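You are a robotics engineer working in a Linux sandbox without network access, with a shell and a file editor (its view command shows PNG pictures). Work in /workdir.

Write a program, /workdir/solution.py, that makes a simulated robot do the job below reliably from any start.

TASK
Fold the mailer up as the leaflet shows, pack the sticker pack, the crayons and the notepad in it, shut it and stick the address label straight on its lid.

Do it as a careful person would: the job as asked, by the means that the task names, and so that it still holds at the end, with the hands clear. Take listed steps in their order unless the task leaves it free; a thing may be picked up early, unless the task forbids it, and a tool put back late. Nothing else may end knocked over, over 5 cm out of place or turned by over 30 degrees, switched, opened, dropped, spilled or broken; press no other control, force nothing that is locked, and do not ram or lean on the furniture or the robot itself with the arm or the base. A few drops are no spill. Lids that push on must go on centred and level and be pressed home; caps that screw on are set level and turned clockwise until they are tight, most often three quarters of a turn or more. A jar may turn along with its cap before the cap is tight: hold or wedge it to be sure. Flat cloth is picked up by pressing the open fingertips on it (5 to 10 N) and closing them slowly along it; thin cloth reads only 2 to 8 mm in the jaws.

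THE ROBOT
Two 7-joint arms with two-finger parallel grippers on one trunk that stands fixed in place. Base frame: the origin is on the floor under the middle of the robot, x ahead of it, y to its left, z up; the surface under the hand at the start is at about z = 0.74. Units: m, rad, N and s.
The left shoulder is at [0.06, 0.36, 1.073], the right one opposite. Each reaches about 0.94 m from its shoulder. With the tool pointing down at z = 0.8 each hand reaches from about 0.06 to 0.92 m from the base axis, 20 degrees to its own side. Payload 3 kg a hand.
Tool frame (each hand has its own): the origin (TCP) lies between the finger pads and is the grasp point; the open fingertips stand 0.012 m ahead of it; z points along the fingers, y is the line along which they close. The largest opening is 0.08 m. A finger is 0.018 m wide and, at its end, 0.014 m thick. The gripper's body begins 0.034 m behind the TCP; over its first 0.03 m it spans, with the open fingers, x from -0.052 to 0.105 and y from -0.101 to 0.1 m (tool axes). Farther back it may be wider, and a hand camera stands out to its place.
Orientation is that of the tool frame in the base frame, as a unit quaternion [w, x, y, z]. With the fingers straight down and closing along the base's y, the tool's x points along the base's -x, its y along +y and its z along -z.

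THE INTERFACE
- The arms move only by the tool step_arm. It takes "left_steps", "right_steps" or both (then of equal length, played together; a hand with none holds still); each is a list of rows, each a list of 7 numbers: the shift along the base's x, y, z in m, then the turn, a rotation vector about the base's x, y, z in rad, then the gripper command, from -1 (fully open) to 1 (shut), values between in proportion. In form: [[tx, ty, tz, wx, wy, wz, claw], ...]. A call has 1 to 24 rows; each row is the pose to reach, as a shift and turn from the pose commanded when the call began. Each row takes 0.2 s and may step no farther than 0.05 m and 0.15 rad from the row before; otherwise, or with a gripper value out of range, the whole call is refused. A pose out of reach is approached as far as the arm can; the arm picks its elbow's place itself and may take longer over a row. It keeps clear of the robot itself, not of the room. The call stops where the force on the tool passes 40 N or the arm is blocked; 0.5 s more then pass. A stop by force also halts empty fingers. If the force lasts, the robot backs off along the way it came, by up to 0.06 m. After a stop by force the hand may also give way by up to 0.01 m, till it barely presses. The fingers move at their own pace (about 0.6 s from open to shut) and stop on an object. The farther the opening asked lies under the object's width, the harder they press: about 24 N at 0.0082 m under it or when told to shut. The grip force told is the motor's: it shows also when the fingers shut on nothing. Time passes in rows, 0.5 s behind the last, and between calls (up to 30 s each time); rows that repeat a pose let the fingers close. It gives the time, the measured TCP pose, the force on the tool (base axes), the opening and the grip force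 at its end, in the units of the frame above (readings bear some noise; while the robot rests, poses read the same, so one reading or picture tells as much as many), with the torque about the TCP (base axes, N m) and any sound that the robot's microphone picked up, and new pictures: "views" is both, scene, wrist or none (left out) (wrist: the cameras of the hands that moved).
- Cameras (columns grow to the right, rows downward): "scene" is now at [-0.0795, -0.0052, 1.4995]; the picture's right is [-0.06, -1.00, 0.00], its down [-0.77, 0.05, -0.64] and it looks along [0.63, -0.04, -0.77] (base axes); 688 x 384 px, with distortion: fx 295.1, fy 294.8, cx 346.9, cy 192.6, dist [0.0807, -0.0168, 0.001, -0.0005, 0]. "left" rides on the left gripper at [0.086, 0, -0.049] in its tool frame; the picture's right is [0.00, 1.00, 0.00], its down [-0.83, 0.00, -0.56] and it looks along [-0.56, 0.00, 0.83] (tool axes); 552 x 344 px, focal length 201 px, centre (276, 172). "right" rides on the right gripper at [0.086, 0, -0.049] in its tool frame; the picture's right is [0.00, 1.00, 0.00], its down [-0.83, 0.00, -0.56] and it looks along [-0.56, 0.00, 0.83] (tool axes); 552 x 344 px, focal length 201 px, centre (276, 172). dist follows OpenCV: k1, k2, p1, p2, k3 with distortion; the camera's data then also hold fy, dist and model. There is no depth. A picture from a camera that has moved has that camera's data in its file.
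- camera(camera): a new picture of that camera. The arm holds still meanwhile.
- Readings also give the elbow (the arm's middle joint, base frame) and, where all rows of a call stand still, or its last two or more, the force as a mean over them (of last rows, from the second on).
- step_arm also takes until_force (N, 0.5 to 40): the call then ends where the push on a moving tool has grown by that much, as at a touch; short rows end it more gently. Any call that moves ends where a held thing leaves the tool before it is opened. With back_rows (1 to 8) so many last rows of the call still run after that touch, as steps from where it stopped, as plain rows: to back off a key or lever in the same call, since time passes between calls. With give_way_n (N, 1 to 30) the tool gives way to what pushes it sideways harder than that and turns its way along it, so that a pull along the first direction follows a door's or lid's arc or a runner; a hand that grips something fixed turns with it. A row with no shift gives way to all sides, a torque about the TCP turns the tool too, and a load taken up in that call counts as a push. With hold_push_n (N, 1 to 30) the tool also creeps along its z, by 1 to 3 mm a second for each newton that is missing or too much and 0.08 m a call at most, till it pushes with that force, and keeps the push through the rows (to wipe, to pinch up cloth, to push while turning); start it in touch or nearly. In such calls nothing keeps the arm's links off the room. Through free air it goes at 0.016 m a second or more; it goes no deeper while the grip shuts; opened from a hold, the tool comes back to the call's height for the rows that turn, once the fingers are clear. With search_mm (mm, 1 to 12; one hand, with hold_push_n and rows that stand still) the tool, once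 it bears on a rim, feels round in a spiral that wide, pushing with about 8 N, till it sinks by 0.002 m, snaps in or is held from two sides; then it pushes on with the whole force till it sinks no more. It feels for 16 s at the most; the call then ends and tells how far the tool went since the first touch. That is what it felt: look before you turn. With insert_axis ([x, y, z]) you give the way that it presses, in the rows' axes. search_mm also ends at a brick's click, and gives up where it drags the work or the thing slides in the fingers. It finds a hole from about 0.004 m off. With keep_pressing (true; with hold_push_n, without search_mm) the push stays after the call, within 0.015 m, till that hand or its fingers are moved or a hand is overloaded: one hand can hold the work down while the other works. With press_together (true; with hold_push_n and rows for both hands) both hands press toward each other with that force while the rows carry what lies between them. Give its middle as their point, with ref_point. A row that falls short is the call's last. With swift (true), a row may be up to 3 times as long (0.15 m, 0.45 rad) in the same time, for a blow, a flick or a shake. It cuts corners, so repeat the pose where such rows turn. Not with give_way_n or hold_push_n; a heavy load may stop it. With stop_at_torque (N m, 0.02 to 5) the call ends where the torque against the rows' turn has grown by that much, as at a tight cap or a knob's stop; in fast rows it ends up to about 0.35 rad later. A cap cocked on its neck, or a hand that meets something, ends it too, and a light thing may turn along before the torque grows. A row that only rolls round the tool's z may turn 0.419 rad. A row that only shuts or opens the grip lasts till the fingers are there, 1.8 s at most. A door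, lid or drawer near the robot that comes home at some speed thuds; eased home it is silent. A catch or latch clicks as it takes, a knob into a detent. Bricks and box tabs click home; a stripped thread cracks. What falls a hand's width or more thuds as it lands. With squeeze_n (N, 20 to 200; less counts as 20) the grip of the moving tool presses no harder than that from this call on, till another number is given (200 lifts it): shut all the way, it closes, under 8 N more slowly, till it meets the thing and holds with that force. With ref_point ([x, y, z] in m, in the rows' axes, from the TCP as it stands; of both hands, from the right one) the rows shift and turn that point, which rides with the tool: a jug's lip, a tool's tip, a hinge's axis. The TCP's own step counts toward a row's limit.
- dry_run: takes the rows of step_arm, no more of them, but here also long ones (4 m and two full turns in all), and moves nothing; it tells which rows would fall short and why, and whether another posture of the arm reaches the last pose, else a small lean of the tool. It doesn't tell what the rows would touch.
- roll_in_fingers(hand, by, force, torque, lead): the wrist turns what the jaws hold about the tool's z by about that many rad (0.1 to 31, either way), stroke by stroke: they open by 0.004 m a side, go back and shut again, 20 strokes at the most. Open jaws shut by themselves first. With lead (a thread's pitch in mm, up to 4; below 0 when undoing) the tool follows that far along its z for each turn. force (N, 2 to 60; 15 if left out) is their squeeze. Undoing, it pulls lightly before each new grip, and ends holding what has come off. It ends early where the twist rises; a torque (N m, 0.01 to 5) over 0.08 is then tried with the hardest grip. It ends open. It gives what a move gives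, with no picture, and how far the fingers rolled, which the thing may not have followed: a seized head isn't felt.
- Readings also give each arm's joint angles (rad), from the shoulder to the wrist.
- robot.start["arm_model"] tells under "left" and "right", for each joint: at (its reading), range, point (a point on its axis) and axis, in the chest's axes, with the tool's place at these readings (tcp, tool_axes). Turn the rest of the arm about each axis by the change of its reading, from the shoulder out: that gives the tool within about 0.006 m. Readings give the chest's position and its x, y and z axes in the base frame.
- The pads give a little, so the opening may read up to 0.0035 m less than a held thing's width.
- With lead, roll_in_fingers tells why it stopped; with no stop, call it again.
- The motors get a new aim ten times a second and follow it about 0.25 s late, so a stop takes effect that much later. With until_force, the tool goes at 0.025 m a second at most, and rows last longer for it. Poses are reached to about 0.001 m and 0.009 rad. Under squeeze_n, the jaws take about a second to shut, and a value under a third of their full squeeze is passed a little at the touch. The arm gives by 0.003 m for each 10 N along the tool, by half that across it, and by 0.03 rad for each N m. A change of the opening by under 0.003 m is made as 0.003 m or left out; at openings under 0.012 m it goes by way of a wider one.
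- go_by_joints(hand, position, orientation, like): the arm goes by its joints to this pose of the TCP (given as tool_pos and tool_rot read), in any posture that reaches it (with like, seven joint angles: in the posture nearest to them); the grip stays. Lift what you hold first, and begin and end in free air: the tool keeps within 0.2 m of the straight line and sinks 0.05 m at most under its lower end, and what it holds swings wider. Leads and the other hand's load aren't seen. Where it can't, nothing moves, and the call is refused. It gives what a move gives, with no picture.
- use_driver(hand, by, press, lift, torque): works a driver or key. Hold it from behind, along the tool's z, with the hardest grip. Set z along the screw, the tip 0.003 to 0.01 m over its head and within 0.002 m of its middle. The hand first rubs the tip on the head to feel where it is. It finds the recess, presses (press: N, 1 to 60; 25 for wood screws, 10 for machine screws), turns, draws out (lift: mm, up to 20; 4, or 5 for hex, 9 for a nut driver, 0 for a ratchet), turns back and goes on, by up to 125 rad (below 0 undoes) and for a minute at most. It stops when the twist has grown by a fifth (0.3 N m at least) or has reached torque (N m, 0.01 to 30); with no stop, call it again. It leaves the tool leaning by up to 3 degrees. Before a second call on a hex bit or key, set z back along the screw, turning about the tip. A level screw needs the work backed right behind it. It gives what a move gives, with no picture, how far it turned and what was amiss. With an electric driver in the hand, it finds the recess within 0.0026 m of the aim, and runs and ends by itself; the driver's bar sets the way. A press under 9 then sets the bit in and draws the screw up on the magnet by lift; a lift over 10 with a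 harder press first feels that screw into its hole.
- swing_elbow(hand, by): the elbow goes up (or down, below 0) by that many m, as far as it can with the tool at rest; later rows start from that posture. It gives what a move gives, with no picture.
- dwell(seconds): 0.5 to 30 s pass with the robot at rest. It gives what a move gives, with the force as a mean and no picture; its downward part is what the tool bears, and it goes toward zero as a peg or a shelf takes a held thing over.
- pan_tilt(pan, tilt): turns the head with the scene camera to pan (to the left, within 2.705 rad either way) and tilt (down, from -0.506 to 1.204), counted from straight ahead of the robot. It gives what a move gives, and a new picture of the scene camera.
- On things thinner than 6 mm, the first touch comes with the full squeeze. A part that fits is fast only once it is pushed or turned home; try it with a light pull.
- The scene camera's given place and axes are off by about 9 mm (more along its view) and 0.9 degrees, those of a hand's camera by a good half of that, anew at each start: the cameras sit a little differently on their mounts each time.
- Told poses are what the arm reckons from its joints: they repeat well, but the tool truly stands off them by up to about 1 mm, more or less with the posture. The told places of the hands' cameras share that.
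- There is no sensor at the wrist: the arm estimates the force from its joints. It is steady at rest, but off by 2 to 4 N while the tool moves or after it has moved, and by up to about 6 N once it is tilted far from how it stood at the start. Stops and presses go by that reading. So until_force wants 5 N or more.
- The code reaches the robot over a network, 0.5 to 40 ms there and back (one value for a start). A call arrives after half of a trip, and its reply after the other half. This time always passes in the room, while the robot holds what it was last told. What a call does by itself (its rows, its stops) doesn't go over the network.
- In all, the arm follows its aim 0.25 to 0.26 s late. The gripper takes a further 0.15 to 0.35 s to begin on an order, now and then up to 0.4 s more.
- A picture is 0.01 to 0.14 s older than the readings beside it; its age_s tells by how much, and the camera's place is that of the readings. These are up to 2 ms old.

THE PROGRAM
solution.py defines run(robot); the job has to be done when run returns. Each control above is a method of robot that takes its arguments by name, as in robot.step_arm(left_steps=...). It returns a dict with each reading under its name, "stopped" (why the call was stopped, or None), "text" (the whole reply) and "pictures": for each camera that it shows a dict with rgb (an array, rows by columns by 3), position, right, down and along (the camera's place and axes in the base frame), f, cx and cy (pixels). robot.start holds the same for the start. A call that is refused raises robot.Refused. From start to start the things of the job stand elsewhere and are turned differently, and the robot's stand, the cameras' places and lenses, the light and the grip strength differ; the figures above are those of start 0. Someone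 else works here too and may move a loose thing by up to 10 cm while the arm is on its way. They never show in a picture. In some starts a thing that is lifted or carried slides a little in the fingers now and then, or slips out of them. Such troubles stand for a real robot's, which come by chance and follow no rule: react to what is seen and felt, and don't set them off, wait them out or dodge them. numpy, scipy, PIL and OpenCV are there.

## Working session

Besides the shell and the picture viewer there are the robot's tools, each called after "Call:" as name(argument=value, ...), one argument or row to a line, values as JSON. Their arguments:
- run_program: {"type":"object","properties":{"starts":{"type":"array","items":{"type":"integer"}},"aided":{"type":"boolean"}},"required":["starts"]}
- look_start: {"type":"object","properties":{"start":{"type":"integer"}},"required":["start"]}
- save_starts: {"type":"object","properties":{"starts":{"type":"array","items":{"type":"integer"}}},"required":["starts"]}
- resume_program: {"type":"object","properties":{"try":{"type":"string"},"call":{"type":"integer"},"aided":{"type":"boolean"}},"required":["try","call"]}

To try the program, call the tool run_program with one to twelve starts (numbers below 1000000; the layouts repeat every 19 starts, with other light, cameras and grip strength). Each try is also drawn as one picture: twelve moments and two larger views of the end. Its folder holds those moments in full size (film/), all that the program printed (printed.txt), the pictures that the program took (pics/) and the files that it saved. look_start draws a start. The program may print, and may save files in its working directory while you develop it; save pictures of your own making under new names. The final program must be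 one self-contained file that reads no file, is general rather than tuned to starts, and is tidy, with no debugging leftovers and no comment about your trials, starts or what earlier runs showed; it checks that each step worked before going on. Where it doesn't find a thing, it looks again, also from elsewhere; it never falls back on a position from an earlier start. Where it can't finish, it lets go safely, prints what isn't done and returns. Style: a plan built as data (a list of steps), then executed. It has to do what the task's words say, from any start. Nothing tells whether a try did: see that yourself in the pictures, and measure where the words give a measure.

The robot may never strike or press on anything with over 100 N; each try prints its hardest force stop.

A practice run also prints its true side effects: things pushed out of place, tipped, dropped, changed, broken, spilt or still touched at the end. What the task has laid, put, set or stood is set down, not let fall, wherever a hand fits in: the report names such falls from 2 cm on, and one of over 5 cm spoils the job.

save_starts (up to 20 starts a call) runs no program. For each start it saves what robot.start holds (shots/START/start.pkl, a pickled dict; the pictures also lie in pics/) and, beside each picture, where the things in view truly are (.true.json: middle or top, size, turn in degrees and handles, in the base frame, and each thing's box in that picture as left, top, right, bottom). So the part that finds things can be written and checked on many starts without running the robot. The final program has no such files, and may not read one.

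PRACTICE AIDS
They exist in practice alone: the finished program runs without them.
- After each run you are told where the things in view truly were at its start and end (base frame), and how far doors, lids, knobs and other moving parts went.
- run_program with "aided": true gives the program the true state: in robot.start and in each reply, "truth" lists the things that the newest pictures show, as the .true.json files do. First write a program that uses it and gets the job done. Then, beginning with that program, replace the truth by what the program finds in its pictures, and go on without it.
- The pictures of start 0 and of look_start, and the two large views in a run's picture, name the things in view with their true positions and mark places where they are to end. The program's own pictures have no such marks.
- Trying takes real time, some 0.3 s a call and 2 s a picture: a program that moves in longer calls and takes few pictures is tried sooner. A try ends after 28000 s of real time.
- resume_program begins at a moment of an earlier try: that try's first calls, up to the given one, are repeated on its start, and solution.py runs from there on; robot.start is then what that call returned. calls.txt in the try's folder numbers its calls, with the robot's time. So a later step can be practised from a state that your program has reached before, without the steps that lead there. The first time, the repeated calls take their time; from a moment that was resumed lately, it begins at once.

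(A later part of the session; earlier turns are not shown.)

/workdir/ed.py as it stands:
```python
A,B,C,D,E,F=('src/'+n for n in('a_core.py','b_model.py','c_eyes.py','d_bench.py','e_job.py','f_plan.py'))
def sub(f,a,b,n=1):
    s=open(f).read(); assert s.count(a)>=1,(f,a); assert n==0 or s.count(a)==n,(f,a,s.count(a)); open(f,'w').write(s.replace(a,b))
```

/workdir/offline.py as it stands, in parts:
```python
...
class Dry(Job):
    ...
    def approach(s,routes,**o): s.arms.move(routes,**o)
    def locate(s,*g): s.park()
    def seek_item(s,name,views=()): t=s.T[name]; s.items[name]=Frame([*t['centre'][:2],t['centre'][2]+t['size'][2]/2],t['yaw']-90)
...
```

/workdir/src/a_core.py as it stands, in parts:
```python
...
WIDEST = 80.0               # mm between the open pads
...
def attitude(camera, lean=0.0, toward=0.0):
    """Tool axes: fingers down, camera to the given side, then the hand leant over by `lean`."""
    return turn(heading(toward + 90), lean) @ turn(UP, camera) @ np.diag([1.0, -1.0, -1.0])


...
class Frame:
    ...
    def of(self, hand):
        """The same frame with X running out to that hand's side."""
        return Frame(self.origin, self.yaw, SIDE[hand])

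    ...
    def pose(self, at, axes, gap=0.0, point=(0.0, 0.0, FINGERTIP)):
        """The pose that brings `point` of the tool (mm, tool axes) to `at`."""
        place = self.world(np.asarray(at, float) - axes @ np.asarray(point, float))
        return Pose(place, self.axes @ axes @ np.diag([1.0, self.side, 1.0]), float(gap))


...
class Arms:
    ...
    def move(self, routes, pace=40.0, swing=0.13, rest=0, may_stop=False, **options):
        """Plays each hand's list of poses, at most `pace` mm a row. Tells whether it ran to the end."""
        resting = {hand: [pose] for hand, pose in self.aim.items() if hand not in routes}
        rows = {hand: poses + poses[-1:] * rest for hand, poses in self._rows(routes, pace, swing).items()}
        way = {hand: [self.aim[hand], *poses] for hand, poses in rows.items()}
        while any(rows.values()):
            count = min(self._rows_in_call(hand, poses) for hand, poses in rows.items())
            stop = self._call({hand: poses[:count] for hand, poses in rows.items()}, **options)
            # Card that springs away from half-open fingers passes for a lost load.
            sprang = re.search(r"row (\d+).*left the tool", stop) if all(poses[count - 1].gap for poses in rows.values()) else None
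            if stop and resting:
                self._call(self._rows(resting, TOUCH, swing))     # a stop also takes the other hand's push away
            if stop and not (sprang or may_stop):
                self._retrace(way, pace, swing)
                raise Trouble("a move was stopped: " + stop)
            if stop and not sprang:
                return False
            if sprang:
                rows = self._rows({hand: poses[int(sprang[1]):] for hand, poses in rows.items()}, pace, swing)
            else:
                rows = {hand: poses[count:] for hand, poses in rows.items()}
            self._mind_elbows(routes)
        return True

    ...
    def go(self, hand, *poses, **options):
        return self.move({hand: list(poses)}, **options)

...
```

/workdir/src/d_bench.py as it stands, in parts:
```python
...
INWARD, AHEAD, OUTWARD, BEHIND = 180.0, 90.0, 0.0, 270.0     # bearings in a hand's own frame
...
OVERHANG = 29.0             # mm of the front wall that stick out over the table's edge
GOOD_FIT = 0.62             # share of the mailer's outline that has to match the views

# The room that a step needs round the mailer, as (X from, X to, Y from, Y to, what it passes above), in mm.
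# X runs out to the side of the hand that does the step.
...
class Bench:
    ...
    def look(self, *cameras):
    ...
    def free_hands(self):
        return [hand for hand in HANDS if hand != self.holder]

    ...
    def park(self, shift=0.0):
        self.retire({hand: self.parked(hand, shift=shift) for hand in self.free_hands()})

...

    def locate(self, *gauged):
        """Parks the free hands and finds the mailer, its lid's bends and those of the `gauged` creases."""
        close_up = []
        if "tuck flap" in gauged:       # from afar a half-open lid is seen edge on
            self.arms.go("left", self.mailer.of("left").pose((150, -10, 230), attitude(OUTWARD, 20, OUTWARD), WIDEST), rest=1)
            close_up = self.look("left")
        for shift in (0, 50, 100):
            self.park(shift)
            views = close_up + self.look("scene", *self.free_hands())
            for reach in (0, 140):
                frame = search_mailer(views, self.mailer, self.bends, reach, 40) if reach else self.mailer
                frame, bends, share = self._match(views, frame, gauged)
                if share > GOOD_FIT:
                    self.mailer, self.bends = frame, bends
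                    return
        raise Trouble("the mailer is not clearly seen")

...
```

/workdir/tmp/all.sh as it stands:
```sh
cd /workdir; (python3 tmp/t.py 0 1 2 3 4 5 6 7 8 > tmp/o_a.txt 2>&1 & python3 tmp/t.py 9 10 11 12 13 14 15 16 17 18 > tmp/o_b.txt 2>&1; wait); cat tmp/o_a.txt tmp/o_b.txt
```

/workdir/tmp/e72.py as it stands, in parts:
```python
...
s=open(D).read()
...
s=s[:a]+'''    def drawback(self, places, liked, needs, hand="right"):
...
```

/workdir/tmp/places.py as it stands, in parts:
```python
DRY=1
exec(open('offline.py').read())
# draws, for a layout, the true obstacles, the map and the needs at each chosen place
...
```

```bash
cd /workdir && for s in 92 91 93 76; do echo "-- $s"; sed -n '/== 6/,/== 8/p' runs/078_start$s/full.txt | grep -v '^      q' | grep 'roll\|#' | cut -c1-250; done
```

```text
-- 92
== 6 roll the left side over the ears (call 228, t=357)
  #233 t=363 at 0.492,-0.041,-25 [0.96] BW:72 L:12 || M[0,1,1 y0.2 t0] BW=74 FW=90 LBE=81 LFE=78 L=9 RBE=82 RFE=76
246 t=388 roller:1216 l -203,48,167 F 1,1,-1 o15.2 | r 66,-59,38 F -3,-0,7 o2.9 g22  
247 t=389 roller:1216 l -226,-6,68 F -0,1,1 o30.6 | r 66,-59,38 F -3,-0,4 o2.9 g22  
248 t=390 swing_elbow roller:1216 l -225,-6,68 F 0,1,1 o30.6 | r 66,-59,38 F -2,-2,8 o2.9 g22  
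249 t=396 roller:1216 l -98,-6,51 F -0,1,4 o65.3 | r 68,-59,38 F 1,-2,7 o2.9 g21  
250 t=397 roller:1216 l -94,-6,21 F 1,1,2 o65.5 | r 67,-59,38 F -1,-3,9 o2.9 g22  
251 t=400 roller:1216 l -92,-7,21 F 6,-0,0 o20.2 g5 | r 64,-59,38 F -7,-1,8 o2.9 g22  
252 t=401 roller:1216 l -96,-6,23 F 0,0,3 o9.1 g22 | r 65,-59,38 F -7,-0,7 o2.9 g22  
253 t=403 roller:1216 l -96,-6,22 F -1,-8,23 o9.2 g22 | r 65,-59,38 F -7,1,5 o2.9 g22  
254 t=404 roller:1216 l -96,-6,22 F 0,-2,8 o9.2 g22 | r 65,-59,38 F -7,0,5 o2.9 g22  
255 t=405 roller:1216 l -96,-6,21 F -1,1,0 o18.2 | r 65,-59,38 F -5,0,9 o2.9 g22  
256 t=406 roller:1216 l -95,-6,22 F 0,0,0 o9.2 g22 | r 65,-59,38 F -6,-0,7 o2.9 g22  
257 t=409 roller:1216 l -95,-5,21 F -2,-9,24 o9.4 g22 | r 65,-59,38 F -6,1,5 o2.9 g22  
258 t=410 roller:1216 l -95,-5,21 F -1,-0,3 o9.4 g22 | r 65,-59,38 F -5,0,7 o2.9 g22  heard: click, click
259 t=411 roller:1216 l -95,-6,21 F -1,0,-0 o18.3 | r 66,-59,38 F -5,-0,9 o2.9 g23  
260 t=413 roller:1216 l -95,-5,15 F -0,-4,14 o18.3 | r 66,-59,38 F -6,0,6 o2.9 g22  
261 t=414 roller:1216 l -95,-6,90 F 1,1,-0 o30.3 | r 66,-59,38 F -6,1,6 o2.9 g22  
262 t=415 roller:1216 l -230,-6,140 F 1,1,0 o60.3 | r 66,-59,38 F -5,-1,7 o2.9 g22  
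  #266 t=419 at 0.492,-0.043,-26 [0.97] LOW:88 BW:85 L:13 || M[-1,-1,1 y0.6 t0] BW=88 FW=90 LFE=90 LIWn=99 LWT=80 L=9 RBE=82 RFE=76
== 7 roll the right side over the ears (call 266, t=419)
  #273 t=428 at 0.491,-0.043,-25 [0.97] BW:89 L:7 || M[-1,0,1 y0.3 t0] bw~89 LWT=80 RBE=82 RFE=76
  #288 t=443 at 0.472,-0.001,0 [0.98] BW:88 L:9 || M[-1,1,2 y-0.3 t0] BW=88 FW=90 LIWn=99 LOW=90 LWT=80 L=9 RFE=76
299 t=462 roller:1216 l -80,-57,34 F 1,1,8 o2.9 g22 | r 181,-17,113 F -2,1,-0 o54.1  
300 t=464 roller:1216 l -80,-58,34 F 2,1,7 o2.9 g22 | r 225,-6,69 F -0,-2,1 o30.2  
301 t=470 roller:1216 l -81,-58,33 F -1,1,7 o2.9 g22 | r 97,-6,50 F -0,-0,2 o64.7  
302 t=472 roller:1216 l -80,-58,33 F -0,1,8 o2.9 g22 | r 94,-6,20 F -2,2,2 o65.0  
303 t=474 roller:1216 l -78,-58,34 F 7,2,5 o2.9 g22 | r 91,-6,22 F -8,-1,-0 o21.5 g10  
304 t=476 roller:1216 l -78,-58,33 F 5,2,3 o2.9 g22 | r 95,-6,23 F -3,1,4 o12.0 g14  
305 t=477 roller:1216 l -78,-58,33 F 5,2,3 o2.9 g22 | r 95,-6,22 F -2,0,2 o17.9  
306 t=478 roller:1216 l -79,-58,34 F 3,1,7 o2.9 g22 | r 95,-6,22 F -0,2,-2 o9.2 g22  
307 t=480 roller:1216 l -80,-58,34 F 2,1,8 o2.9 g22 | r 95,-6,21 F 3,-6,22 o9.4 g22  heard: click, click
308 t=482 roller:1216 l -80,-58,33 F 3,2,4 o2.9 g22 | r 95,-6,21 F -0,-1,5 o9.4 g22  
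309 t=483 roller:1216 l -80,-58,33 F 2,1,6 o2.9 g22 | r 95,-6,21 F -2,1,-1 o18.3  
310 t=485 roller:1216 l -80,-58,33 F 3,3,3 o2.9 g22 | r 94,-5,15 F -2,-4,14 o18.3  
311 t=486 roller:1216 l -80,-58,33 F 3,1,6 o2.9 g22 | r 95,-6,90 F -1,-1,-3 o30.3  
312 t=487 roller:1216 l -80,-58,33 F 0,1,8 o2.9 g22 | r 230,-6,141 F -1,-1,-0 o60.3  
  #316 t=490 at 0.472,-0.000,1 [0.97] ROW:87 BW:88 L:9 || M[-0,1,2 y-0.7 t0] BW=89 FW=90 LIWn=100 LOW=90 LWT=80 L=7 RFE=90 RIWn=91 RWT=89
-- 91
== 6 roll the left side over the ears (call 213, t=327)
  #218 t=331 at 0.460,-0.142,10 [0.9] BW:71 L:9 || M[1,1,1 y-0.0 t0] BW=71 FW=90 LBE=82 LFE=79 L=9 RBE=83 RFE=79
232 t=358 roller:1216 l -203,48,167 F 1,0,0 o14.9 | r 67,-58,38 F 0,0,7 o3.0 g27  
233 t=360 roller:1216 l -225,-6,68 F 1,0,-0 o30.0 | r 67,-58,38 F -0,-1,8 o3.0 g27  
234 t=365 roller:1216 l -97,-6,52 F 1,0,4 o65.0 | r 68,-59,38 F 3,-2,8 o3.0 g27  
235 t=367 roller:1216 l -94,-6,21 F 1,0,2 o65.3 | r 67,-58,38 F 2,-2,7 o3.0 g27  
236 t=369 roller:1216 l -92,-7,22 F 9,0,-0 o19.1 g4 | r 65,-58,38 F -5,1,8 o3.0 g27  
237 t=370 roller:1216 l -95,-6,23 F 2,1,-0 o9.2 g27 | r 65,-58,38 F -3,1,8 o3.0 g27  
238 t=372 roller:1216 l -94,-6,21 F -4,-3,19 o9.2 g17 | r 66,-58,38 F -3,2,7 o3.0 g27  heard: click, click
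239 t=373 roller:1216 l -94,-6,20 F 1,1,2 o9.2 g26 | r 66,-58,38 F -3,1,8 o3.0 g27  
240 t=374 roller:1216 l -95,-6,22 F 1,1,-0 o18.2 | r 66,-58,38 F -3,1,7 o3.0 g27  
241 t=376 roller:1216 l -93,-6,15 F -1,-2,12 o18.2 | r 66,-58,38 F -1,1,7 o3.0 g27  
242 t=378 roller:1216 l -95,-6,91 F 1,0,-0 o30.4 | r 66,-58,38 F -2,1,8 o3.0 g27  
243 t=380 roller:1216 l -229,-6,140 F 1,-1,0 o60.1 | r 66,-58,38 F -1,1,7 o3.0 g26  
  #247 t=383 at 0.462,-0.143,11 [0.92] LOW:93 BW:84 L:14 || M[-1,-1,2 y-0.9 t0] BW=88 FW=90 LFE=90 LIWn=97 LOW=90 LWT=82 L=9 RBE=83 RFE=79
== 7 roll the right side over the ears (call 247, t=383)
  #254 t=391 at 0.460,-0.144,10 [0.96] BW:87 L:11 || M[-0,1,1 y-0.1 t0] bw~87 RBE=83 RFE=79
  #268 t=406 at 0.468,-0.011,0 [0.96] BW:88 L:9 || M[-1,3,2 y-0.5 t0] BW=88 FW=90 LIWn=97 LOW=90 LWT=82 L=9 RFE=79
279 t=425 roller:1216 l -79,-58,34 F 1,1,7 o2.6 g27 | r 181,-17,113 F 1,-0,-0 o54.5  
280 t=426 roller:1216 l -79,-58,34 F 2,1,5 o2.6 g27 | r 225,-6,68 F -1,-0,1 o30.0  
281 t=432 roller:1216 l -81,-58,33 F -1,-0,6 o2.6 g27 | r 98,-6,51 F 0,-1,3 o65.0  
282 t=433 roller:1216 l -80,-58,33 F -0,-0,4 o2.6 g27 | r 94,-6,21 F -2,-0,2 o65.0  
283 t=436 roller:1216 l -78,-58,33 F 6,1,3 o2.6 g27 | r 93,-6,22 F -9,-1,3 o19.5 g12  
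284 t=437 roller:1216 l -79,-58,33 F 2,0,5 o2.6 g27 | r 96,-6,24 F -1,-0,5 o9.2 g26  
285 t=439 roller:1216 l -79,-58,33 F 3,2,2 o2.6 g27 | r 95,-5,19 F 0,-4,20 o9.2 g16  heard: click, click
286 t=440 roller:1216 l -80,-58,33 F 2,0,5 o2.6 g27 | r 95,-6,19 F -2,0,1 o9.2 g27  
287 t=441 roller:1216 l -80,-58,33 F 2,1,3 o2.6 g27 | r 96,-6,21 F -1,-1,0 o18.2  
288 t=443 roller:1216 l -80,-58,33 F 3,2,2 o2.6 g27 | r 94,-6,15 F 0,-5,15 o18.2  
289 t=444 roller:1216 l -80,-59,33 F 1,1,4 o2.6 g27 | r 95,-6,90 F 0,-0,0 o30.4  
290 t=446 roller:1216 l -80,-59,33 F -1,-0,6 o2.6 g27 | r 230,-7,140 F -1,-0,1 o59.7  
  #294 t=449 at 0.467,-0.010,1 [0.95] ROW:87 BW:87 L:10 || M[1,2,2 y0.1 t0] BW=89 FW=90 LIWn=97 LOW=90 LWT=82 L=7 RFE=90 RIWn=91 RWT=89
-- 93
== 6 roll the left side over the ears (call 215, t=322)
  #220 t=326 at 0.463,-0.009,6 [0.86] BW:73 L:8 || M[1,0,2 y-0.5 t0] BW=72 FW=90 LBE=82 LFE=78 L=9 RBE=83 RFE=80
235 t=353 roller:1216 l -202,49,167 F -1,-1,2 o15.0 | r 66,-59,37 F -4,-3,5 o2.9 g44  
236 t=355 roller:1216 l -225,-6,68 F -1,-0,-1 o29.9 | r 66,-59,37 F -4,-2,6 o2.9 g44  
237 t=361 roller:1216 l -97,-6,52 F -2,-1,4 o64.7 | r 68,-58,37 F -0,-0,7 o2.9 g44  
238 t=362 roller:1216 l -94,-6,21 F 1,-1,1 o64.9 | r 67,-58,37 F -0,-0,7 o2.9 g44  
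239 t=365 roller:1216 l -95,-6,22 F 1,-1,-1 o18.2 | r 65,-59,37 F -4,-1,1 o2.9 g44 stopped in row 8 (left hand): the held thing left the tool; the commanded pose is now the  
240 t=366 roller:1216 l -95,-6,22 F 1,-1,-1 o18.2 | r 65,-59,37 F -6,-2,7 o2.9 g44  
241 t=367 roller:1216 l -95,-5,22 F 0,-1,-0 o9.0 g44 | r 66,-58,37 F -5,-0,5 o2.9 g44  
242 t=369 roller:1216 l -94,-5,21 F -6,-6,24 o9.4 g22 | r 66,-58,37 F -5,1,5 o2.9 g44  heard: click, click
243 t=371 roller:1216 l -95,-5,21 F -1,2,5 o9.1 g44 | r 66,-58,37 F -4,-0,5 o2.9 g44  
244 t=372 roller:1216 l -95,-6,21 F 1,1,0 o18.1 | r 66,-58,37 F -5,-0,5 o2.9 g44  
245 t=374 roller:1216 l -93,-5,15 F -2,-3,13 o18.1 | r 67,-58,37 F -4,0,6 o2.9 g44  
246 t=375 roller:1216 l -95,-6,90 F 1,0,0 o30.2 | r 67,-58,37 F -3,-0,5 o2.9 g44  
247 t=376 roller:1216 l -230,-7,140 F -2,0,-0 o59.7 | r 67,-58,37 F -4,-1,6 o2.9 g44  
  #251 t=380 at 0.463,-0.010,7 [0.8] LOW:88 BW:86 L:12 || M[1,-1,2 y-1.9 t0] BW=88 FW=90 LFE=90 LIWn=96 L=8 RBE=83 RFE=80
== 7 roll the right side over the ears (call 251, t=380)
  #258 t=388 at 0.461,-0.011,6 [0.91] BW:86 L:12 || M[0,2,1 y-0.6 t0] LFE=90 LIWn=96 LOW=90 LWT=84 RFE=80
  #272 t=400 at 0.472,-0.001,1 [0.97] BW:87 L:10 || M[-1,2,2 y-0.6 t0] BW=88 FW=90 LIWn=96 LOW=90 LWT=84 L=8 RBE=83 RFE=80
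283 t=418 roller:1216 l -79,-59,34 F -2,-0,6 o2.6 g44 | r 181,-18,113 F -3,-2,0 o54.0  
284 t=420 roller:1216 l -79,-59,34 F -0,-4,10 o2.6 g44 | r 226,-6,68 F -2,-0,0 o30.0  
285 t=425 roller:1216 l -81,-58,34 F -3,-2,9 o2.6 g44 | r 98,-6,51 F -1,-1,2 o64.9  
286 t=427 roller:1216 l -81,-58,34 F -3,-2,9 o2.6 g44 | r 94,-6,21 F -2,-1,1 o65.0  
287 t=429 roller:1216 l -79,-58,34 F -0,-0,0 o2.6 g44 | r 95,-6,23 F -3,-2,-1 o18.2 stopped in row 8 (right hand): the held thing left the tool; the commanded pose is now the 
288 t=430 roller:1216 l -79,-58,34 F 3,1,7 o2.6 g44 | r 95,-6,24 F -2,-2,-0 o18.2  
289 t=432 roller:1216 l -80,-58,33 F 1,-2,8 o2.6 g44 | r 96,-6,24 F -0,-2,2 o8.8 g44  
290 t=434 roller:1216 l -80,-58,33 F 1,-1,7 o2.6 g44 | r 95,-6,21 F 4,-9,25 o9.4 g22  heard: click, click
291 t=435 roller:1216 l -80,-58,33 F 1,-2,8 o2.6 g44 | r 95,-6,21 F 2,-4,8 o9.1 g44  
292 t=437 roller:1216 l -80,-58,33 F 1,-3,8 o2.6 g44 | r 95,-6,21 F -1,-2,-0 o18.1  
293 t=439 roller:1216 l -80,-58,33 F 1,-2,8 o2.6 g44 | r 94,-5,15 F -1,-2,13 o18.1  
294 t=440 roller:1216 l -80,-58,33 F 0,-2,9 o2.6 g44 | r 95,-6,90 F -1,-1,-0 o30.2  
295 t=441 roller:1216 l -80,-58,33 F -1,-3,9 o2.6 g44 | r 230,-7,140 F -2,-2,-0 o60.5  
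  #299 t=444 at 0.472,-0.000,1 [0.97] ROW:88 BW:87 L:12 || M[1,2,2 y-0.3 t0] BW=89 FW=90 LIWn=96 LOW=90 LWT=84 L=8 RBE=90 RFE=90 RIWn=92 ROW=90 RWT=87
-- 76
== 6 roll the left side over the ears (call 182, t=296)
  #187 t=300 at 0.463,-0.011,5 [0.89] BW:77 L:9 || M[1,0,2 y0.0 t0] BW=77 FW=90 LBE=84 LFE=78 L=9 RBE=82 RFE=80
202 t=329 roller:1216 l -202,48,167 F 0,-0,2 o15.0 | r 66,-58,38 F 3,3,8 o2.7 g42  
203 t=331 roller:1216 l -225,-6,68 F -1,0,2 o29.9 | r 66,-58,38 F 1,2,8 o2.7 g42  
204 t=336 roller:1216 l -97,-5,52 F -0,0,5 o64.9 | r 68,-59,38 F 4,1,8 o2.7 g42  
205 t=338 roller:1216 l -94,-5,21 F 2,0,2 o65.1 | r 68,-59,38 F 4,1,8 o2.7 g42  
206 t=340 roller:1216 l -92,-6,22 F 9,-1,1 o19.0 g8 | r 63,-58,38 F -3,4,6 o2.7 g42  
207 t=342 roller:1216 l -95,-6,24 F 1,-1,6 o8.8 g42 | r 64,-59,38 F -2,3,7 o2.7 g42  
208 t=344 roller:1216 l -95,-6,21 F -4,-5,25 o9.4 g20 | r 64,-59,38 F -2,4,5 o2.7 g42  heard: click, click
209 t=345 roller:1216 l -95,-6,21 F 0,0,6 o9.2 g42 | r 64,-59,38 F -2,2,8 o2.7 g42  
210 t=347 roller:1216 l -95,-6,21 F 1,1,1 o18.0 | r 65,-59,38 F -1,3,7 o2.7 g42  
211 t=349 roller:1216 l -94,-6,15 F -2,-4,18 o18.0 | r 65,-59,38 F -1,3,7 o2.7 g42  
212 t=350 roller:1216 l -96,-6,90 F -1,2,2 o30.1 | r 65,-59,38 F -1,4,6 o2.7 g42  
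213 t=352 roller:1216 l -229,-6,141 F 0,1,3 o60.2 | r 66,-58,38 F 1,3,6 o2.7 g42  
  #217 t=356 at 0.465,-0.012,7 [0.85] LOW:88 BW:84 L:15 || M[0,-3,2 y-2.2 t0] BW=88 FW=90 LFE=90 LIWn=92 LWT=88 L=8 RBE=82 RFE=80
== 7 roll the right side over the ears (call 217, t=356)
  #224 t=365 at 0.462,-0.012,5 [0.94] BW:87 L:10 || M[-0,1,1 y0.0 t0] LIWn=92 LOW=90 LWT=88 RFE=80
  #238 t=378 at 0.471,-0.001,0 [0.96] BW:89 L:7 || M[-0,2,2 y-0.3 t0] BW=88 FW=90 LIWn=92 LOW=90 LWT=88 L=8 RBE=82 RFE=80
249 t=397 roller:1216 l -80,-58,33 F -0,1,11 o2.7 g42 | r 180,-18,113 F -2,2,-2 o54.1  
250 t=399 roller:1216 l -80,-58,33 F 2,1,8 o2.7 g42 | r 225,-6,68 F -0,2,0 o30.1  
251 t=404 roller:1216 l -80,-58,33 F -1,0,10 o2.7 g42 | r 98,-6,51 F 0,2,2 o64.9  
252 t=406 roller:1216 l -80,-58,33 F -2,0,10 o2.7 g42 | r 94,-6,21 F -2,3,3 o65.3  
253 t=408 roller:1216 l -79,-58,34 F 2,2,8 o2.6 g43 | r 93,-6,22 F -6,2,-0 o20.1 g12  
254 t=409 roller:1216 l -80,-58,34 F -1,1,8 o2.7 g42 | r 96,-6,23 F 1,2,3 o9.0 g42  
255 t=411 roller:1216 l -80,-58,34 F -0,2,7 o2.7 g42 | r 96,-6,22 F 6,-5,25 o9.4 g23  heard: click, click
256 t=413 roller:1216 l -80,-58,34 F 0,2,8 o2.7 g42 | r 96,-5,22 F 2,-1,6 o9.2 g42  
257 t=414 roller:1216 l -80,-58,34 F -1,1,8 o2.7 g42 | r 95,-5,21 F 0,3,-1 o18.0  
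258 t=416 roller:1216 l -80,-58,34 F -0,2,8 o2.7 g42 | r 93,-5,15 F -0,1,12 o18.0  
259 t=417 roller:1216 l -80,-58,34 F 0,2,7 o2.7 g42 | r 95,-6,90 F -1,2,-3 o30.1  
260 t=419 roller:1216 l -80,-58,34 F -2,1,8 o2.7 g42 | r 230,-7,140 F -0,2,-1 o60.5  
  #264 t=422 at 0.470,0.000,1 [0.96] ROW:86 BW:88 L:8 || M[2,2,2 y-0.8 t0] BW=89 FW=90 LIWn=92 LOW=90 LWT=88 L=7 RBE=90 RFE=90 RIWn=91 ROW=90 RWT=88
```

```bash
cd /workdir && for f in runs/07[0-8]*/log.txt runs/068*/log.txt; do l=$(grep -o 'LWT=[0-9]*' $f | tail -1); r=$(grep -o 'RWT=[0-9]*' $f | tail -1); echo -n "$(basename $(dirname $f)) $l $r; "; done; echo; grep -l '^      # .*WT=' runs/*/full.txt | tail
```

```text
070_start40 LWT=85 RWT=88; 070_start41 LWT=86 RWT=88; 070_start42 LWT=87 RWT=88; 070_start43 LWT=84 RWT=88; 070_start45 LWT=86 RWT=88; 070_start46 LWT=85 RWT=88; 070_start47 LWT=87 RWT=87; 070_start48 LWT=86 RWT=88; 070_start50 LWT=87 RWT=88; 070_start52 LWT=88 RWT=88; 070_start53 LWT=88 RWT=89; 070_start54 LWT=88 RWT=87; 071_start52  ; 072_start52 LWT=89 RWT=89; 073_start52 LWT=88 RWT=89; 074_start52 LWT=89 RWT=89; 075_start52 LWT=89 RWT=89; 076_start57 LWT=88 RWT=88; 076_start58 LWT=87 RWT=89; 076_start59 LWT=87 RWT=88; 076_start62  ; 076_start63 LWT=87 RWT=89; 076_start64  ; 076_start68 LWT=85 RWT=88; 076_start70 LWT=88 RWT=89; 076_start71 LWT=86 RWT=89; 076_start73  ; 076_start74 LWT=88 RWT=88; 076_start75 LWT=86 RWT=88; 077_start52 LWT=89 RWT=89; 078_start76 LWT=88 RWT=88; 078_start78 LWT=86 RWT=89; 078_start79 LWT=86 RWT=89; 078_start80 LWT=86 RWT=88; 078_start81  ; 078_start83  ; 078_start84 LWT=86 RWT=88; 078_start88 LWT=87 RWT=88; 078_start90 LWT=85 RWT=89; 078_start91 LWT=83 RWT=89; 078_start92 LWT=80 RWT=89; 078_start93 LWT=84 RWT=87; 068_start21  ; 068_start22 LWT=46 ; 068_start23 LWT=70 ; 068_start24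  ; 068_start26 LWT=83 RWT=88; 068_start27 LWT=45 ; 068_start29 LWT=48 ; 068_start32 LWT=85 RWT=88; 068_start33  ; 068_start34  ; 068_start35  ; 068_start37 LWT=48 ; 
runs/057_start0/full.txt
runs/058_start0/full.txt
runs/059_start0/full.txt
runs/060_start0/full.txt
runs/061_start0/full.txt
runs/062_start0/full.txt
runs/063_start0/full.txt
runs/064_start0/full.txt
runs/065_start0/full.txt
runs/066_start0/full.txt
```

```bash
cd /workdir && python3 - <<'EOF'
exec(open('ed.py').read())
sub(A,'''            # Card that springs away from half-open fingers passes for a lost load.
            sprang = re.search(r"row (\\d+).*left the tool", stop) if all(poses[count - 1].gap for poses in rows.values()) else None
''','''            lost = re.search(r"row (\\d+) \\((left|right) hand.*left the tool", stop)
            sprang = lost and self.aim[lost[2]].gap     # card that springs away from half-open fingers passes for a lost load
''')
sub(A,"poses[int(sprang[1]):]","poses[int(lost[1]):]")
sub(D,'''        if "tuck flap" in gauged:       # from afar a half-open lid is seen edge on
            self.arms.go("left", self.mailer.of("left").pose((150, -10, 230), attitude(OUTWARD, 20, OUTWARD), WIDEST), rest=1)
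            close_up = self.look("left")
''','''        for hand in self.free_hands():      # from afar, ears and a half-open lid may be seen edge on
            if {hand + " front ear", hand + " back ear", "tuck flap" * (hand == "left")} & set(gauged):
                self.arms.go(hand, self.mailer.of(hand).pose((150, -10, 230), attitude(OUTWARD, 20, OUTWARD), WIDEST), rest=1)
                close_up += self.look(hand)
''')
EOF
grep -h 'left the tool' runs/07*/log.txt | grep -o 'stopped in.*tool' | sed 's/row [0-9]*/row N/' | sort | uniq -c; grep -h 'force' runs/078*/log.txt | cut -c1-250; grep -n 'LLW:\|RLW:\|OW:' runs/07[0-8]*/log.txt | grep -o '[LR][LO]W:[0-9]*' | sort | uniq -c | tr '\n' ' '
```

```text
     50 stopped in row N (left hand): the held thing left the tool
      5 stopped in row N (right hand): the held thing left the tool
42 t=42 slide:950 l -76,120,7 F -3,1,6 o9.6 | r 37,-35,6 F 0,0,1 o0.0 g28 stopped in row 3 (left hand): the force on the tool passed its limit at 40 N (the readings 
22 t=20 slide:950 l -135,7,6 F 0,-4,6 o2.6 | r 57,10,6 F 0,1,1 o0.0 g20 stopped in row 5 (left hand): the force on the tool passed its limit at 40 N (the readings 
38 t=40 slide:950 l -161,-34,7 F 0,-0,0 o0.0 | r 30,-21,6 F -1,-2,3 o0.0 g21 stopped in row 15 (left hand): the force on the tool passed its limit at 40 N (the reading 
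22 t=22 slide:950 l -139,1,8 F 1,1,0 o2.7 | r 53,2,7 F -2,1,2 o0.0 g17 stopped in row 7 (left hand): the force on the tool passed its limit at 40 N (the readings 
      1 LLW:102       2 LLW:104       6 LLW:105       3 LLW:106       6 LLW:107       1 LLW:108       1 LLW:109       1 LLW:80       2 LLW:87       1 LLW:88       3 LLW:89       3 LLW:90       1 LLW:91       1 LOW:85       5 LOW:86       7 LOW:87      11 LOW:88       2 LOW:89       1 LOW:92       1 LOW:93       2 LOW:94       1 LOW:95       3 RLW:104       1 RLW:106       4 RLW:107       2 RLW:108       2 RLW:87       2 RLW:88       9 RLW:89       3 RLW:90       1 RLW:91       3 RLW:92       1 RLW:94       6 ROW:86      17 ROW:87       8 ROW:88 
```

```bash
cd /workdir && python3 - <<'EOF'
exec(open('ed.py').read())
sub(D,'''    def locate(self, *gauged):
        """Parks the free hands and finds the mailer, its lid's bends and those of the `gauged` creases."""
        close_up = []
        for hand in self.free_hands():      # from afar, ears and a half-open lid may be seen edge on
            if {hand + " front ear", hand + " back ear", "tuck flap" * (hand == "left")} & set(gauged):
                self.arms.go(hand, self.mailer.of(hand).pose((150, -10, 230), attitude(OUTWARD, 20, OUTWARD), WIDEST), rest=1)
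                close_up += self.look(hand)
        for shift in (0, 50, 100):
            self.park(shift)
            views = close_up + self.look("scene", *self.free_hands())
''','''    def close_ups(self, gauged):
        """Views from nearby of those creases whose panels may be seen edge on from afar."""
        views = []
        for hand in self.free_hands():
            if SEEN_CLOSELY[hand] & set(gauged):
                self.arms.go(hand, self.mailer.of(hand).pose((150, -10, 230), attitude(OUTWARD, 20, OUTWARD), WIDEST), rest=1)
                views += self.look(hand)
        return views

    def locate(self, *gauged):
        """Parks the free hands and finds the mailer, its lid's bends and those of the `gauged` creases."""
        close_ups = self.close_ups(gauged)
        for shift in (0, 50, 100):
            self.park(shift)
            views = close_ups + self.look("scene", *self.free_hands())
''')
sub(D,'''GOOD_FIT = 0.62             # share of the mailer's outline that has to match the views
''','''GOOD_FIT = 0.62             # share of the mailer's outline that has to match the views
SEEN_CLOSELY = {"left": {"left front ear", "left back ear", "tuck flap"}, "right": {"right front ear", "right back ear"}}
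''')
sub('offline.py',"def locate(s,*g): s.park()","def locate(s,*g): s.close_ups(g); s.park()")
EOF
bash tmp/all.sh | cut -c1-230 | grep -v '^$' | grep -v "cam/tray"
```

```text
== 0 edge 0.29 sim 700s real 13s 0.38,-0.07,0 | 0.46,-0.03,5 [16] | 0.44,-0.03,10 [25] | 0.46,-0.01,5 [20] | 0.47,0.00,0 | 0.47,-0.10,-5 | 0.47,-0.01,0
== 1 edge 0.44 sim 687s real 12s 0.53,-0.02,0 | 0.52,-0.01,0 [86] | 0.52,-0.01,0 [79] | 0.52,-0.01,0 [92] | 0.52,-0.01,0 | 0.52,-0.01,0
== 2 edge 0.29 sim 688s real 13s 0.38,-0.03,0 | 0.42,0.03,-10 [-8] | 0.47,-0.04,0 [4] | 0.45,-0.03,10 [6] | 0.45,0.00,-5 | 0.47,0.00,0
   1>slide: room 0 (r cam/feeder)
   3: room -0 (r slab/feeder)
== 3 edge 0.34 sim 733s real 14s 0.43,-0.02,77 | 0.43,-0.02,38 | 0.43,-0.02,0 | 0.44,0.01,-5 [69] | 0.46,0.00,0 [52] | 0.46,0.00,0 [49] | 0.46,0.00,0 | 0.46,0.00,0
== 4 edge 0.29 sim 705s real 14s 0.38,-0.07,-25 | 0.38,-0.07,0 | 0.47,0.00,0 [27] | 0.46,-0.02,5 [47] | 0.47,-0.01,0 [49] | 0.47,-0.01,0 | 0.47,-0.06,0
== 5 edge 0.24 sim 729s real 13s 0.33,-0.11,0 | 0.40,-0.07,20 [6] | 0.55,-0.15,-15 [-9] | 0.45,-0.14,10 [-9] | 0.48,-0.05,-10 | 0.47,-0.14,0 | 0.47,-0.06,0
   4>fold_front_ear: arms -5 (cap/bar)
   5>locate>J: mailer -5 (l finger/m tuck flap)
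   5>carry: room -0 (r cam/feeder)
   6>carry: room -0 (r cam/feeder)
== 6 edge 0.34 sim 691s real 14s 0.43,-0.01,0 | 0.46,0.00,0 [98] | 0.46,0.00,0 [98] | 0.46,0.00,0 [108] | 0.46,0.00,0 | 0.47,-0.03,0
== 7 edge 0.34 sim 739s real 15s 0.43,-0.14,0 | 0.42,-0.05,15 [11] | 0.53,-0.15,-20 [8] | 0.45,-0.11,10 [8] | 0.47,-0.01,0 | 0.46,-0.08,-5 | 0.47,-0.01,0
   3: room 4 (l slab/tray)
   4>fold_back_ear: room 2 (r cam/feeder)
== 8 edge 0.34 sim 703s real 14s 0.43,-0.08,0 | 0.46,-0.07,5 [12] | 0.47,-0.12,5 [24] | 0.46,-0.08,10 [23] | 0.47,-0.01,0 | 0.47,-0.04,0
== 9 edge 0.29 sim 695s real 13s 0.38,-0.05,0 | 0.46,0.01,5 [22] | 0.47,-0.06,0 [28] | 0.46,-0.03,5 [54] | 0.47,-0.01,0 | 0.47,-0.01,0
== 10 edge 0.34 sim 689s real 12s 0.43,-0.09,0 | 0.47,-0.09,5 [20] | 0.47,-0.14,5 [32] | 0.47,-0.09,10 [20] | 0.47,-0.01,0 | 0.47,-0.07,0
== 11 edge 0.34 sim 683s real 13s 0.43,-0.05,0 | 0.47,0.00,0 [59] | 0.46,0.00,0 [69] | 0.47,0.00,0 [60] | 0.47,0.00,0 | 0.47,-0.04,-5
== 12 edge 0.34 sim 700s real 13s 0.43,-0.08,0 | 0.44,-0.08,10 [16] | 0.48,-0.12,0 [25] | 0.47,-0.16,5 [17] | 0.47,-0.01,0 | 0.47,-0.04,0
   6>raise_side: room 1 (l slab/tray)
== 13 edge 0.39 sim 700s real 13s 0.48,-0.07,0 | 0.47,-0.03,0 [20] | 0.47,-0.09,5 [37] | 0.47,-0.03,0 [23] | 0.47,-0.01,0 | 0.47,-0.06,-5
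== 14 edge 0.29 sim 716s real 13s 0.38,-0.13,0 | 0.43,0.00,25 [-6] | 0.48,-0.06,-5 [-4] | 0.42,-0.06,10 [8] | 0.46,-0.01,0 | 0.47,-0.02,0 | 0.45,-0.02,0
   1>locate>J: room -3 (l slab/leaflet)
   1: room 0 (l j7/leaflet)
   3: room -4 (l j7/leaflet)
   5>locate>J: mailer -6 (l slab/m tuck flap)
   5>fold_back_ear: room -11 (l slab/leaflet)
== 15 edge 0.24 sim 737s real 15s 0.33,-0.09,0 | 0.43,-0.07,20 [24] | 0.45,-0.15,10 [16] | 0.46,-0.14,10 [22] | 0.47,-0.01,0 | 0.47,-0.07,0 | 0.44,-0.05,10
   4>fold_front_ear: arms -3 (cap/bar)
   15: room -12 (l j7/leaflet)
== 16 edge 0.29 sim 703s real 14s 0.38,-0.15,0 | 0.55,-0.05,-10 [6] | 0.50,-0.11,-5 [20] | 0.49,-0.04,-25 [9] | 0.47,0.00,0 | 0.47,-0.08,5
   7>locate>J: mailer -4 (r slab/m right lid wing)
   15: room -8 (l j7/leaflet)
== 17 edge 0.29 sim 696s real 14s 0.38,-0.07,0 | 0.46,-0.02,5 [22] | 0.44,-0.03,10 [25] | 0.46,-0.01,5 [28] | 0.47,0.00,0 | 0.47,-0.04,0
== 18 edge 0.39 sim 690s real 14s 0.48,-0.05,0 | 0.47,-0.04,0 [23] | 0.47,-0.10,5 [41] | 0.47,-0.06,5 [48] | 0.47,-0.01,0 | 0.47,-0.04,0
```

```bash
cd /workdir && sed -n '/== 11/,/== 12/p' runs/076_start63/full.txt | grep -v '^      q' | cut -c1-220 | head -50; ls runs/076_start63; grep -h 'err' runs/07[068]*/log.txt | awk '{print $(NF-1)}' | tr -d '[]' | awk -F, '{d=sqrt($1*$1+$2*$2); if (d>8) print}' | head
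```

```text
== 11 pack the notepad (call 342, t=486)
  notepad err 0,-1,-8 y-0
345 t=488 pick_item:1258 l -356,16,179 F -1,-2,0 o74.9 | r 333,-50,200 F 0,-1,0 o80.2  
346 t=489 pick_item:1258 l -385,81,157 F -1,-2,-0 o71.8 | r 333,-50,200 F -1,0,-1 o80.2  
347 t=491 pick_item:1258 l -413,145,137 F -0,-1,-1 o66.1 | r 333,-50,200 F -0,0,-2 o80.2  
348 t=492 pick_item:1258 l -422,166,130 F 0,-2,-1 o63.1 | r 333,-50,200 F -0,1,1 o80.2  
  notepad err 2,-2,-8 y0
350 t=493 pick_item:1263 l -425,166,44 F -0,-2,0 o63.1 | r 333,-50,200 F -0,0,0 o80.2  
351 t=494 pick_item:1264 l -425,166,12 F 0,-0,1 o63.1 | r 333,-50,200 F -0,-0,0 o80.2  
352 t=496 pick_item:1265 l -425,167,12 F 0,-0,1 o39.9 | r 333,-50,200 F -0,0,0 o80.2  
  TROUBLE the notepad is not between the fingers
353 t=498 back_off:1508 l -417,152,100 F -1,-1,-0 o39.9 | r 333,-50,200 F -0,-1,-0 o80.2  
354 t=499 back_off:1508 l -417,152,101 F 0,-1,-0 o39.9 | r 333,-50,290 F -0,0,-2 o80.2  
355 t=501 go_by_joints retire:753 l -380,-49,250 F -0,-1,-2 o39.9 | r 332,-50,290 F 0,1,-0 o80.2  
356 t=502 go_by_joints retire:753 l -380,-49,251 F -1,-1,-0 o39.9 | r 380,-50,251 F -0,0,-0 o80.2  
357 t=503 retire:755 l -330,-50,200 F -1,-1,-1 o80.2 | r 330,-50,200 F -1,-0,0 o80.2  
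358 t=504 retire:755 l -330,-49,200 F -1,-0,-1 o80.2 | r 330,-50,200 F -1,-0,0 o80.2  
  #361 t=504 at 0.471,-0.029,0 [0.96] BW:85 L:13 || M[1,2,1 y-0.2 t0] cray[-41,-1,12 y-90 t0] stic[40,-0,11 y-90 t0]
== 11 pack the notepad (call 361, t=504, AGAIN)
  notepad err 1,-1,-8 y-1
364 t=506 pick_item:1258 l -337,29,179 F -1,-1,-0 o74.9 | r 330,-51,200 F -2,-1,-0 o80.2  
365 t=508 pick_item:1258 l -345,106,158 F -1,-1,-1 o70.7 | r 330,-51,200 F -0,-1,-1 o80.2  
366 t=509 pick_item:1258 l -352,184,137 F 0,-0,-1 o65.7 | r 330,-51,200 F -1,-1,0 o80.2  
367 t=510 pick_item:1258 l -354,211,130 F -1,-1,-0 o65.7 | r 330,-51,200 F -0,1,-0 o80.2  
  notepad err 2,-1,-8 y0
369 t=512 pick_item:1263 l -355,211,46 F -0,-1,-0 o65.7 | r 330,-51,200 F -0,0,-0 o80.2  
370 t=513 pick_item:1264 l -355,211,12 F 0,-1,-0 o65.7 | r 330,-51,200 F -0,-0,-0 o80.2  
371 t=515 pick_item:1265 l -355,211,12 F 0,-1,-0 o49.4 g26 | r 330,-51,200 F -0,-0,-0 o80.2  
372 t=516 pick_item:1268 l -356,211,42 F -1,-2,-1 o49.4 g25 | r 330,-51,200 F -0,0,-1 o80.2  
373 t=517 approach:841 l -287,24,44 F 1,-1,-3 o49.4 g26 | r 330,-51,200 F -1,1,-0 o80.2  
374 t=519 approach:841 l -165,-50,45 F -2,-2,-1 o49.4 g26 | r 330,-51,200 F -1,0,0 o80.2  
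378 t=521 pack:1278 l 41,-4,78 F 0,-1,-1 o49.4 g26 | r 330,-51,200 F -1,0,-1 o80.2  
379 t=523 pack:1279 l 41,2,28 F 1,-1,-1 o49.4 g26 | r 330,-51,200 F -1,1,-1 o80.2  
380 t=524 swing_elbow pack:1279 l 40,2,29 F -1,-0,-1 o49.4 g26 | r 330,-51,200 F -1,1,-1 o80.2  
381 t=526 pack:1282 l 41,2,28 F -0,-0,-1 o58.1 | r 330,-51,200 F -1,1,-1 o80.2  
382 t=527 pack:1284 l 40,-45,110 F -0,-1,-1 o58.1 | r 330,-51,200 F -0,1,-1 o80.2  
384 t=529 require_packed:1291 l -260,-50,120 F -0,-0,0 o80.2 | r 330,-51,200 F -0,0,-1 o80.2  
385 t=532 go_by_joints retire:753 l -380,-49,250 F 1,-2,-1 o80.2 | r 330,-51,200 F -1,-0,0 o80.2  
386 t=533 retire:755 l -330,-49,200 F -0,-2,0 o80.2 | r 330,-51,200 F 1,1,1 o80.2  
  #389 t=533 at 0.471,-0.032,0 [0.96] BW:86 L:13 || M[1,2,1 y-0.3 t0] cray[-42,-2,12 y-89 t0] note[39,-0,28 y-90 t0] stic[39,-0,11 y-89 t0]
== 12 stand the box clear for shutting (call 389, t=533)
calls.txt
film
film.png
full.txt
log.txt
pics
printed.txt
solution.py
state01.pkl
state01c.pkl
state02.pkl
state02c.pkl
state03.pkl
state03c.pkl
state04.pkl
state04c.pkl
state05.pkl
state05c.pkl
state06.pkl
state06c.pkl
state07.pkl
state07c.pkl
state08.pkl
state08c.pkl
state09.pkl
state09c.pkl
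state10.pkl
state10c.pkl
state11.pkl
state11c.pkl
state12.pkl
state13.pkl
state13c.pkl
state14.pkl
state14c.pkl
state15.pkl
state15c.pkl
state16.pkl
state17.pkl
state17c.pkl
stateEND.pkl
```

```bash
cd /workdir && grep -h 'TROUBLE' runs/0[5-7]*/log.txt | sed 's/[0-9]\+/N/g' | cut -c1-100 | sort | uniq -c | sort -rn; grep -l 'no longer\|slipped\|not between' runs/0[5-7]*/log.txt; grep -h 'stic\[' runs/07[068]*/log.txt | grep -o '\(stic\|cray\|note\)\[[^]]*\]' | sort | uniq -c | sort -rn | awk '{print $2,$3,$4}' | grep -v 'y-\?\(8[7-9]\|90\) t0' | head -20
```

```text
     16   TROUBLE a move was stopped: stopped in row N (left hand): the force on the tool passed its limit a
     14   TROUBLE the tuck flap stands at only N degrees
     13   TROUBLE a move was stopped: stopped in row N (right hand): the force on the tool passed its limit 
     12   TROUBLE a move was stopped: it fell short
     11   TROUBLE a move was stopped: stopped in row N (left hand): the held thing left the tool; the comman
      9   TROUBLE the label is nowhere to be seen
      6   TROUBLE the left front ear stands at only N degrees
      6   TROUBLE the label is not between the fingers
      5   TROUBLE the mailer is no longer where it was
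      5   TROUBLE the blank and the table's edge are not clearly seen
      3   TROUBLE the lid stands at only N degrees
      3   TROUBLE probe
      2   TROUBLE the tabs have not both clicked in
      2   TROUBLE the blank does not follow the fingers
      1   TROUBLE the tuck flap is jammed between the fingers
      1   TROUBLE the right outer wall stands at only N degrees
      1   TROUBLE the right back ear stands at only N degrees
      1   TROUBLE the notepad is not between the fingers
      1   TROUBLE the mailer is not clearly seen
      1   TROUBLE the label is not seen straight on the lid
      1   TROUBLE the crayons is not between the fingers
      1   TROUBLE a move was stopped: stopped in row N (left hand): the arm was blocked (arm near the other 
runs/052_start3/log.txt
runs/053_start0/log.txt
runs/056_start0/log.txt
runs/056_start11/log.txt
runs/070_start40/log.txt
runs/070_start46/log.txt
runs/070_start47/log.txt
runs/070_start50/log.txt
runs/070_start53/log.txt
runs/076_start63/log.txt
```

```bash
cd /workdir && for r in 052_start3 053_start0 056_start0 056_start11 070_start40 070_start46 070_start47 070_start50 070_start53; do echo "-- $r"; grep -B2 -A3 'no longer\|slipped\|not between' runs/$r/log.txt | cut -c1-200 | head -8; done
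```

```text
-- 052_start3
  #223 t=301 at 0.420,-0.026,0 [0.79] BW:81 L:14 || M[3,3,2 y-0.2 t0] bw~84 RLW=-3
== 4 fold in the right ears (call 223, t=301)
  TROUBLE the mailer is no longer where it was
Traceback (most recent call last):
  File "solution.py", line 1480, in practise
    try: undone=execute(job,[marked(k,p) for k,p in enumerate(plan or PLAN)][first:last+1])
-- 053_start0
  #93 t=139 at 0.387,-0.070,-2 [0.91] FW:72 BW:19 L:1 B:19 || M[0,3,22 y-0.1 t20] bw~1
== 3 fold up the back wall (call 93, t=139)
  TROUBLE the mailer is no longer where it was
  #106 t=149 at 0.387,-0.069,-2 [0.92] BW:19 L:1 B:19 || M[0,3,22 y-0.1 t20] bw~1
== 3 fold up the back wall (call 106, t=149, AGAIN)
  TROUBLE the mailer is no longer where it was
END call 112 t=154 ['fold up the back wall']
-- 056_start0
  crayons err 1,-1,-9 y1
  crayons err 0,0,-9 y0
  TROUBLE the crayons is not between the fingers
  #306 t=449 at 0.474,-0.106,-5 [0.93] BW:89 L:10 || M[-0,-0,1 y-0.3 t0] LWT=81 RIWn=96 RWT=84 stic[39,3,11 y-90 t0]
== 10 pack the crayons (call 306, t=449, AGAIN)
  crayons err -0,-2,-9 y-0
-- 056_start11
== 12 stand the box clear for shutting (call 376, t=532)
== 13 tuck the lid's wings in (call 376, t=532)
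  TROUBLE the mailer is no longer where it was
  #398 t=547 at 0.471,-0.046,-5 [0.96] BW:89 L:8 || M[0,1,1 y-0.2 t0] cray[-41,0,12 y-89 t0] LIWn=97 LWT=82 RIWn=99 RWT=80 note[39,1,28 y-89 t0] stic[39,1,11 y-90 t0]
== 13 tuck the lid's wings in (call 398, t=547, AGAIN)
  TROUBLE the mailer is no longer where it was
END call 407 t=550 ["tuck the lid's wings in"]
-- 070_start40
== 16 stick the label on the lid (call 461, t=640)
  label err [ 0.7 -1.4  0. ] y-1.0
  TROUBLE the label is not between the fingers
  #487 t=674 at 0.460,-0.003,1 [0.94] BW:88 L:89 || LIWn=94 LWT=85 L=92 RLW=89
== 16 stick the label on the lid (call 487, t=674, AGAIN)
  TROUBLE the label is nowhere to be seen
-- 070_start46
== 16 stick the label on the lid (call 480, t=651)
  label err [1.2 0.1 0. ] y-0.8
  TROUBLE the label is not between the fingers
  #501 t=682 at 0.469,-0.047,1 [0.95] BW:89 L:88 || bw~91 LWT=85 L=91
== 16 stick the label on the lid (call 501, t=682, AGAIN)
  TROUBLE the label is nowhere to be seen
-- 070_start47
== 16 stick the label on the lid (call 464, t=632)
  label err [-0.3  0.7  0. ] y-0.0
  TROUBLE the label is not between the fingers
  #483 t=660 at 0.464,-0.011,2 [0.97] BW:89 L:88 || L=92 RLW=89
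== 16 stick the label on the lid (call 483, t=660, AGAIN)
  TROUBLE the label is nowhere to be seen
--
== 16 stick the label on the lid (call 505, t=675, AGAIN)
-- 070_start50
== 16 stick the label on the lid (call 486, t=656)
  label err [-0.3 -1.1  0. ] y0.1
  TROUBLE the label is not between the fingers
  #505 t=684 at 0.469,-0.039,0 [0.92] BW:88 L:89 || bw~90 L=91
== 16 stick the label on the lid (call 505, t=684, AGAIN)
  TROUBLE the label is nowhere to be seen
-- 070_start53
== 16 stick the label on the lid (call 519, t=703)
  label err [ 1.3 -0.5  0. ] y-0.2
  TROUBLE the label is not between the fingers
  #541 t=738 at 0.438,-0.019,10 [0.95] BW:90 L:87 || bw~93 LLW=90 L=91
== 16 stick the label on the lid (call 541, t=738, AGAIN)
  TROUBLE the label is nowhere to be seen
```

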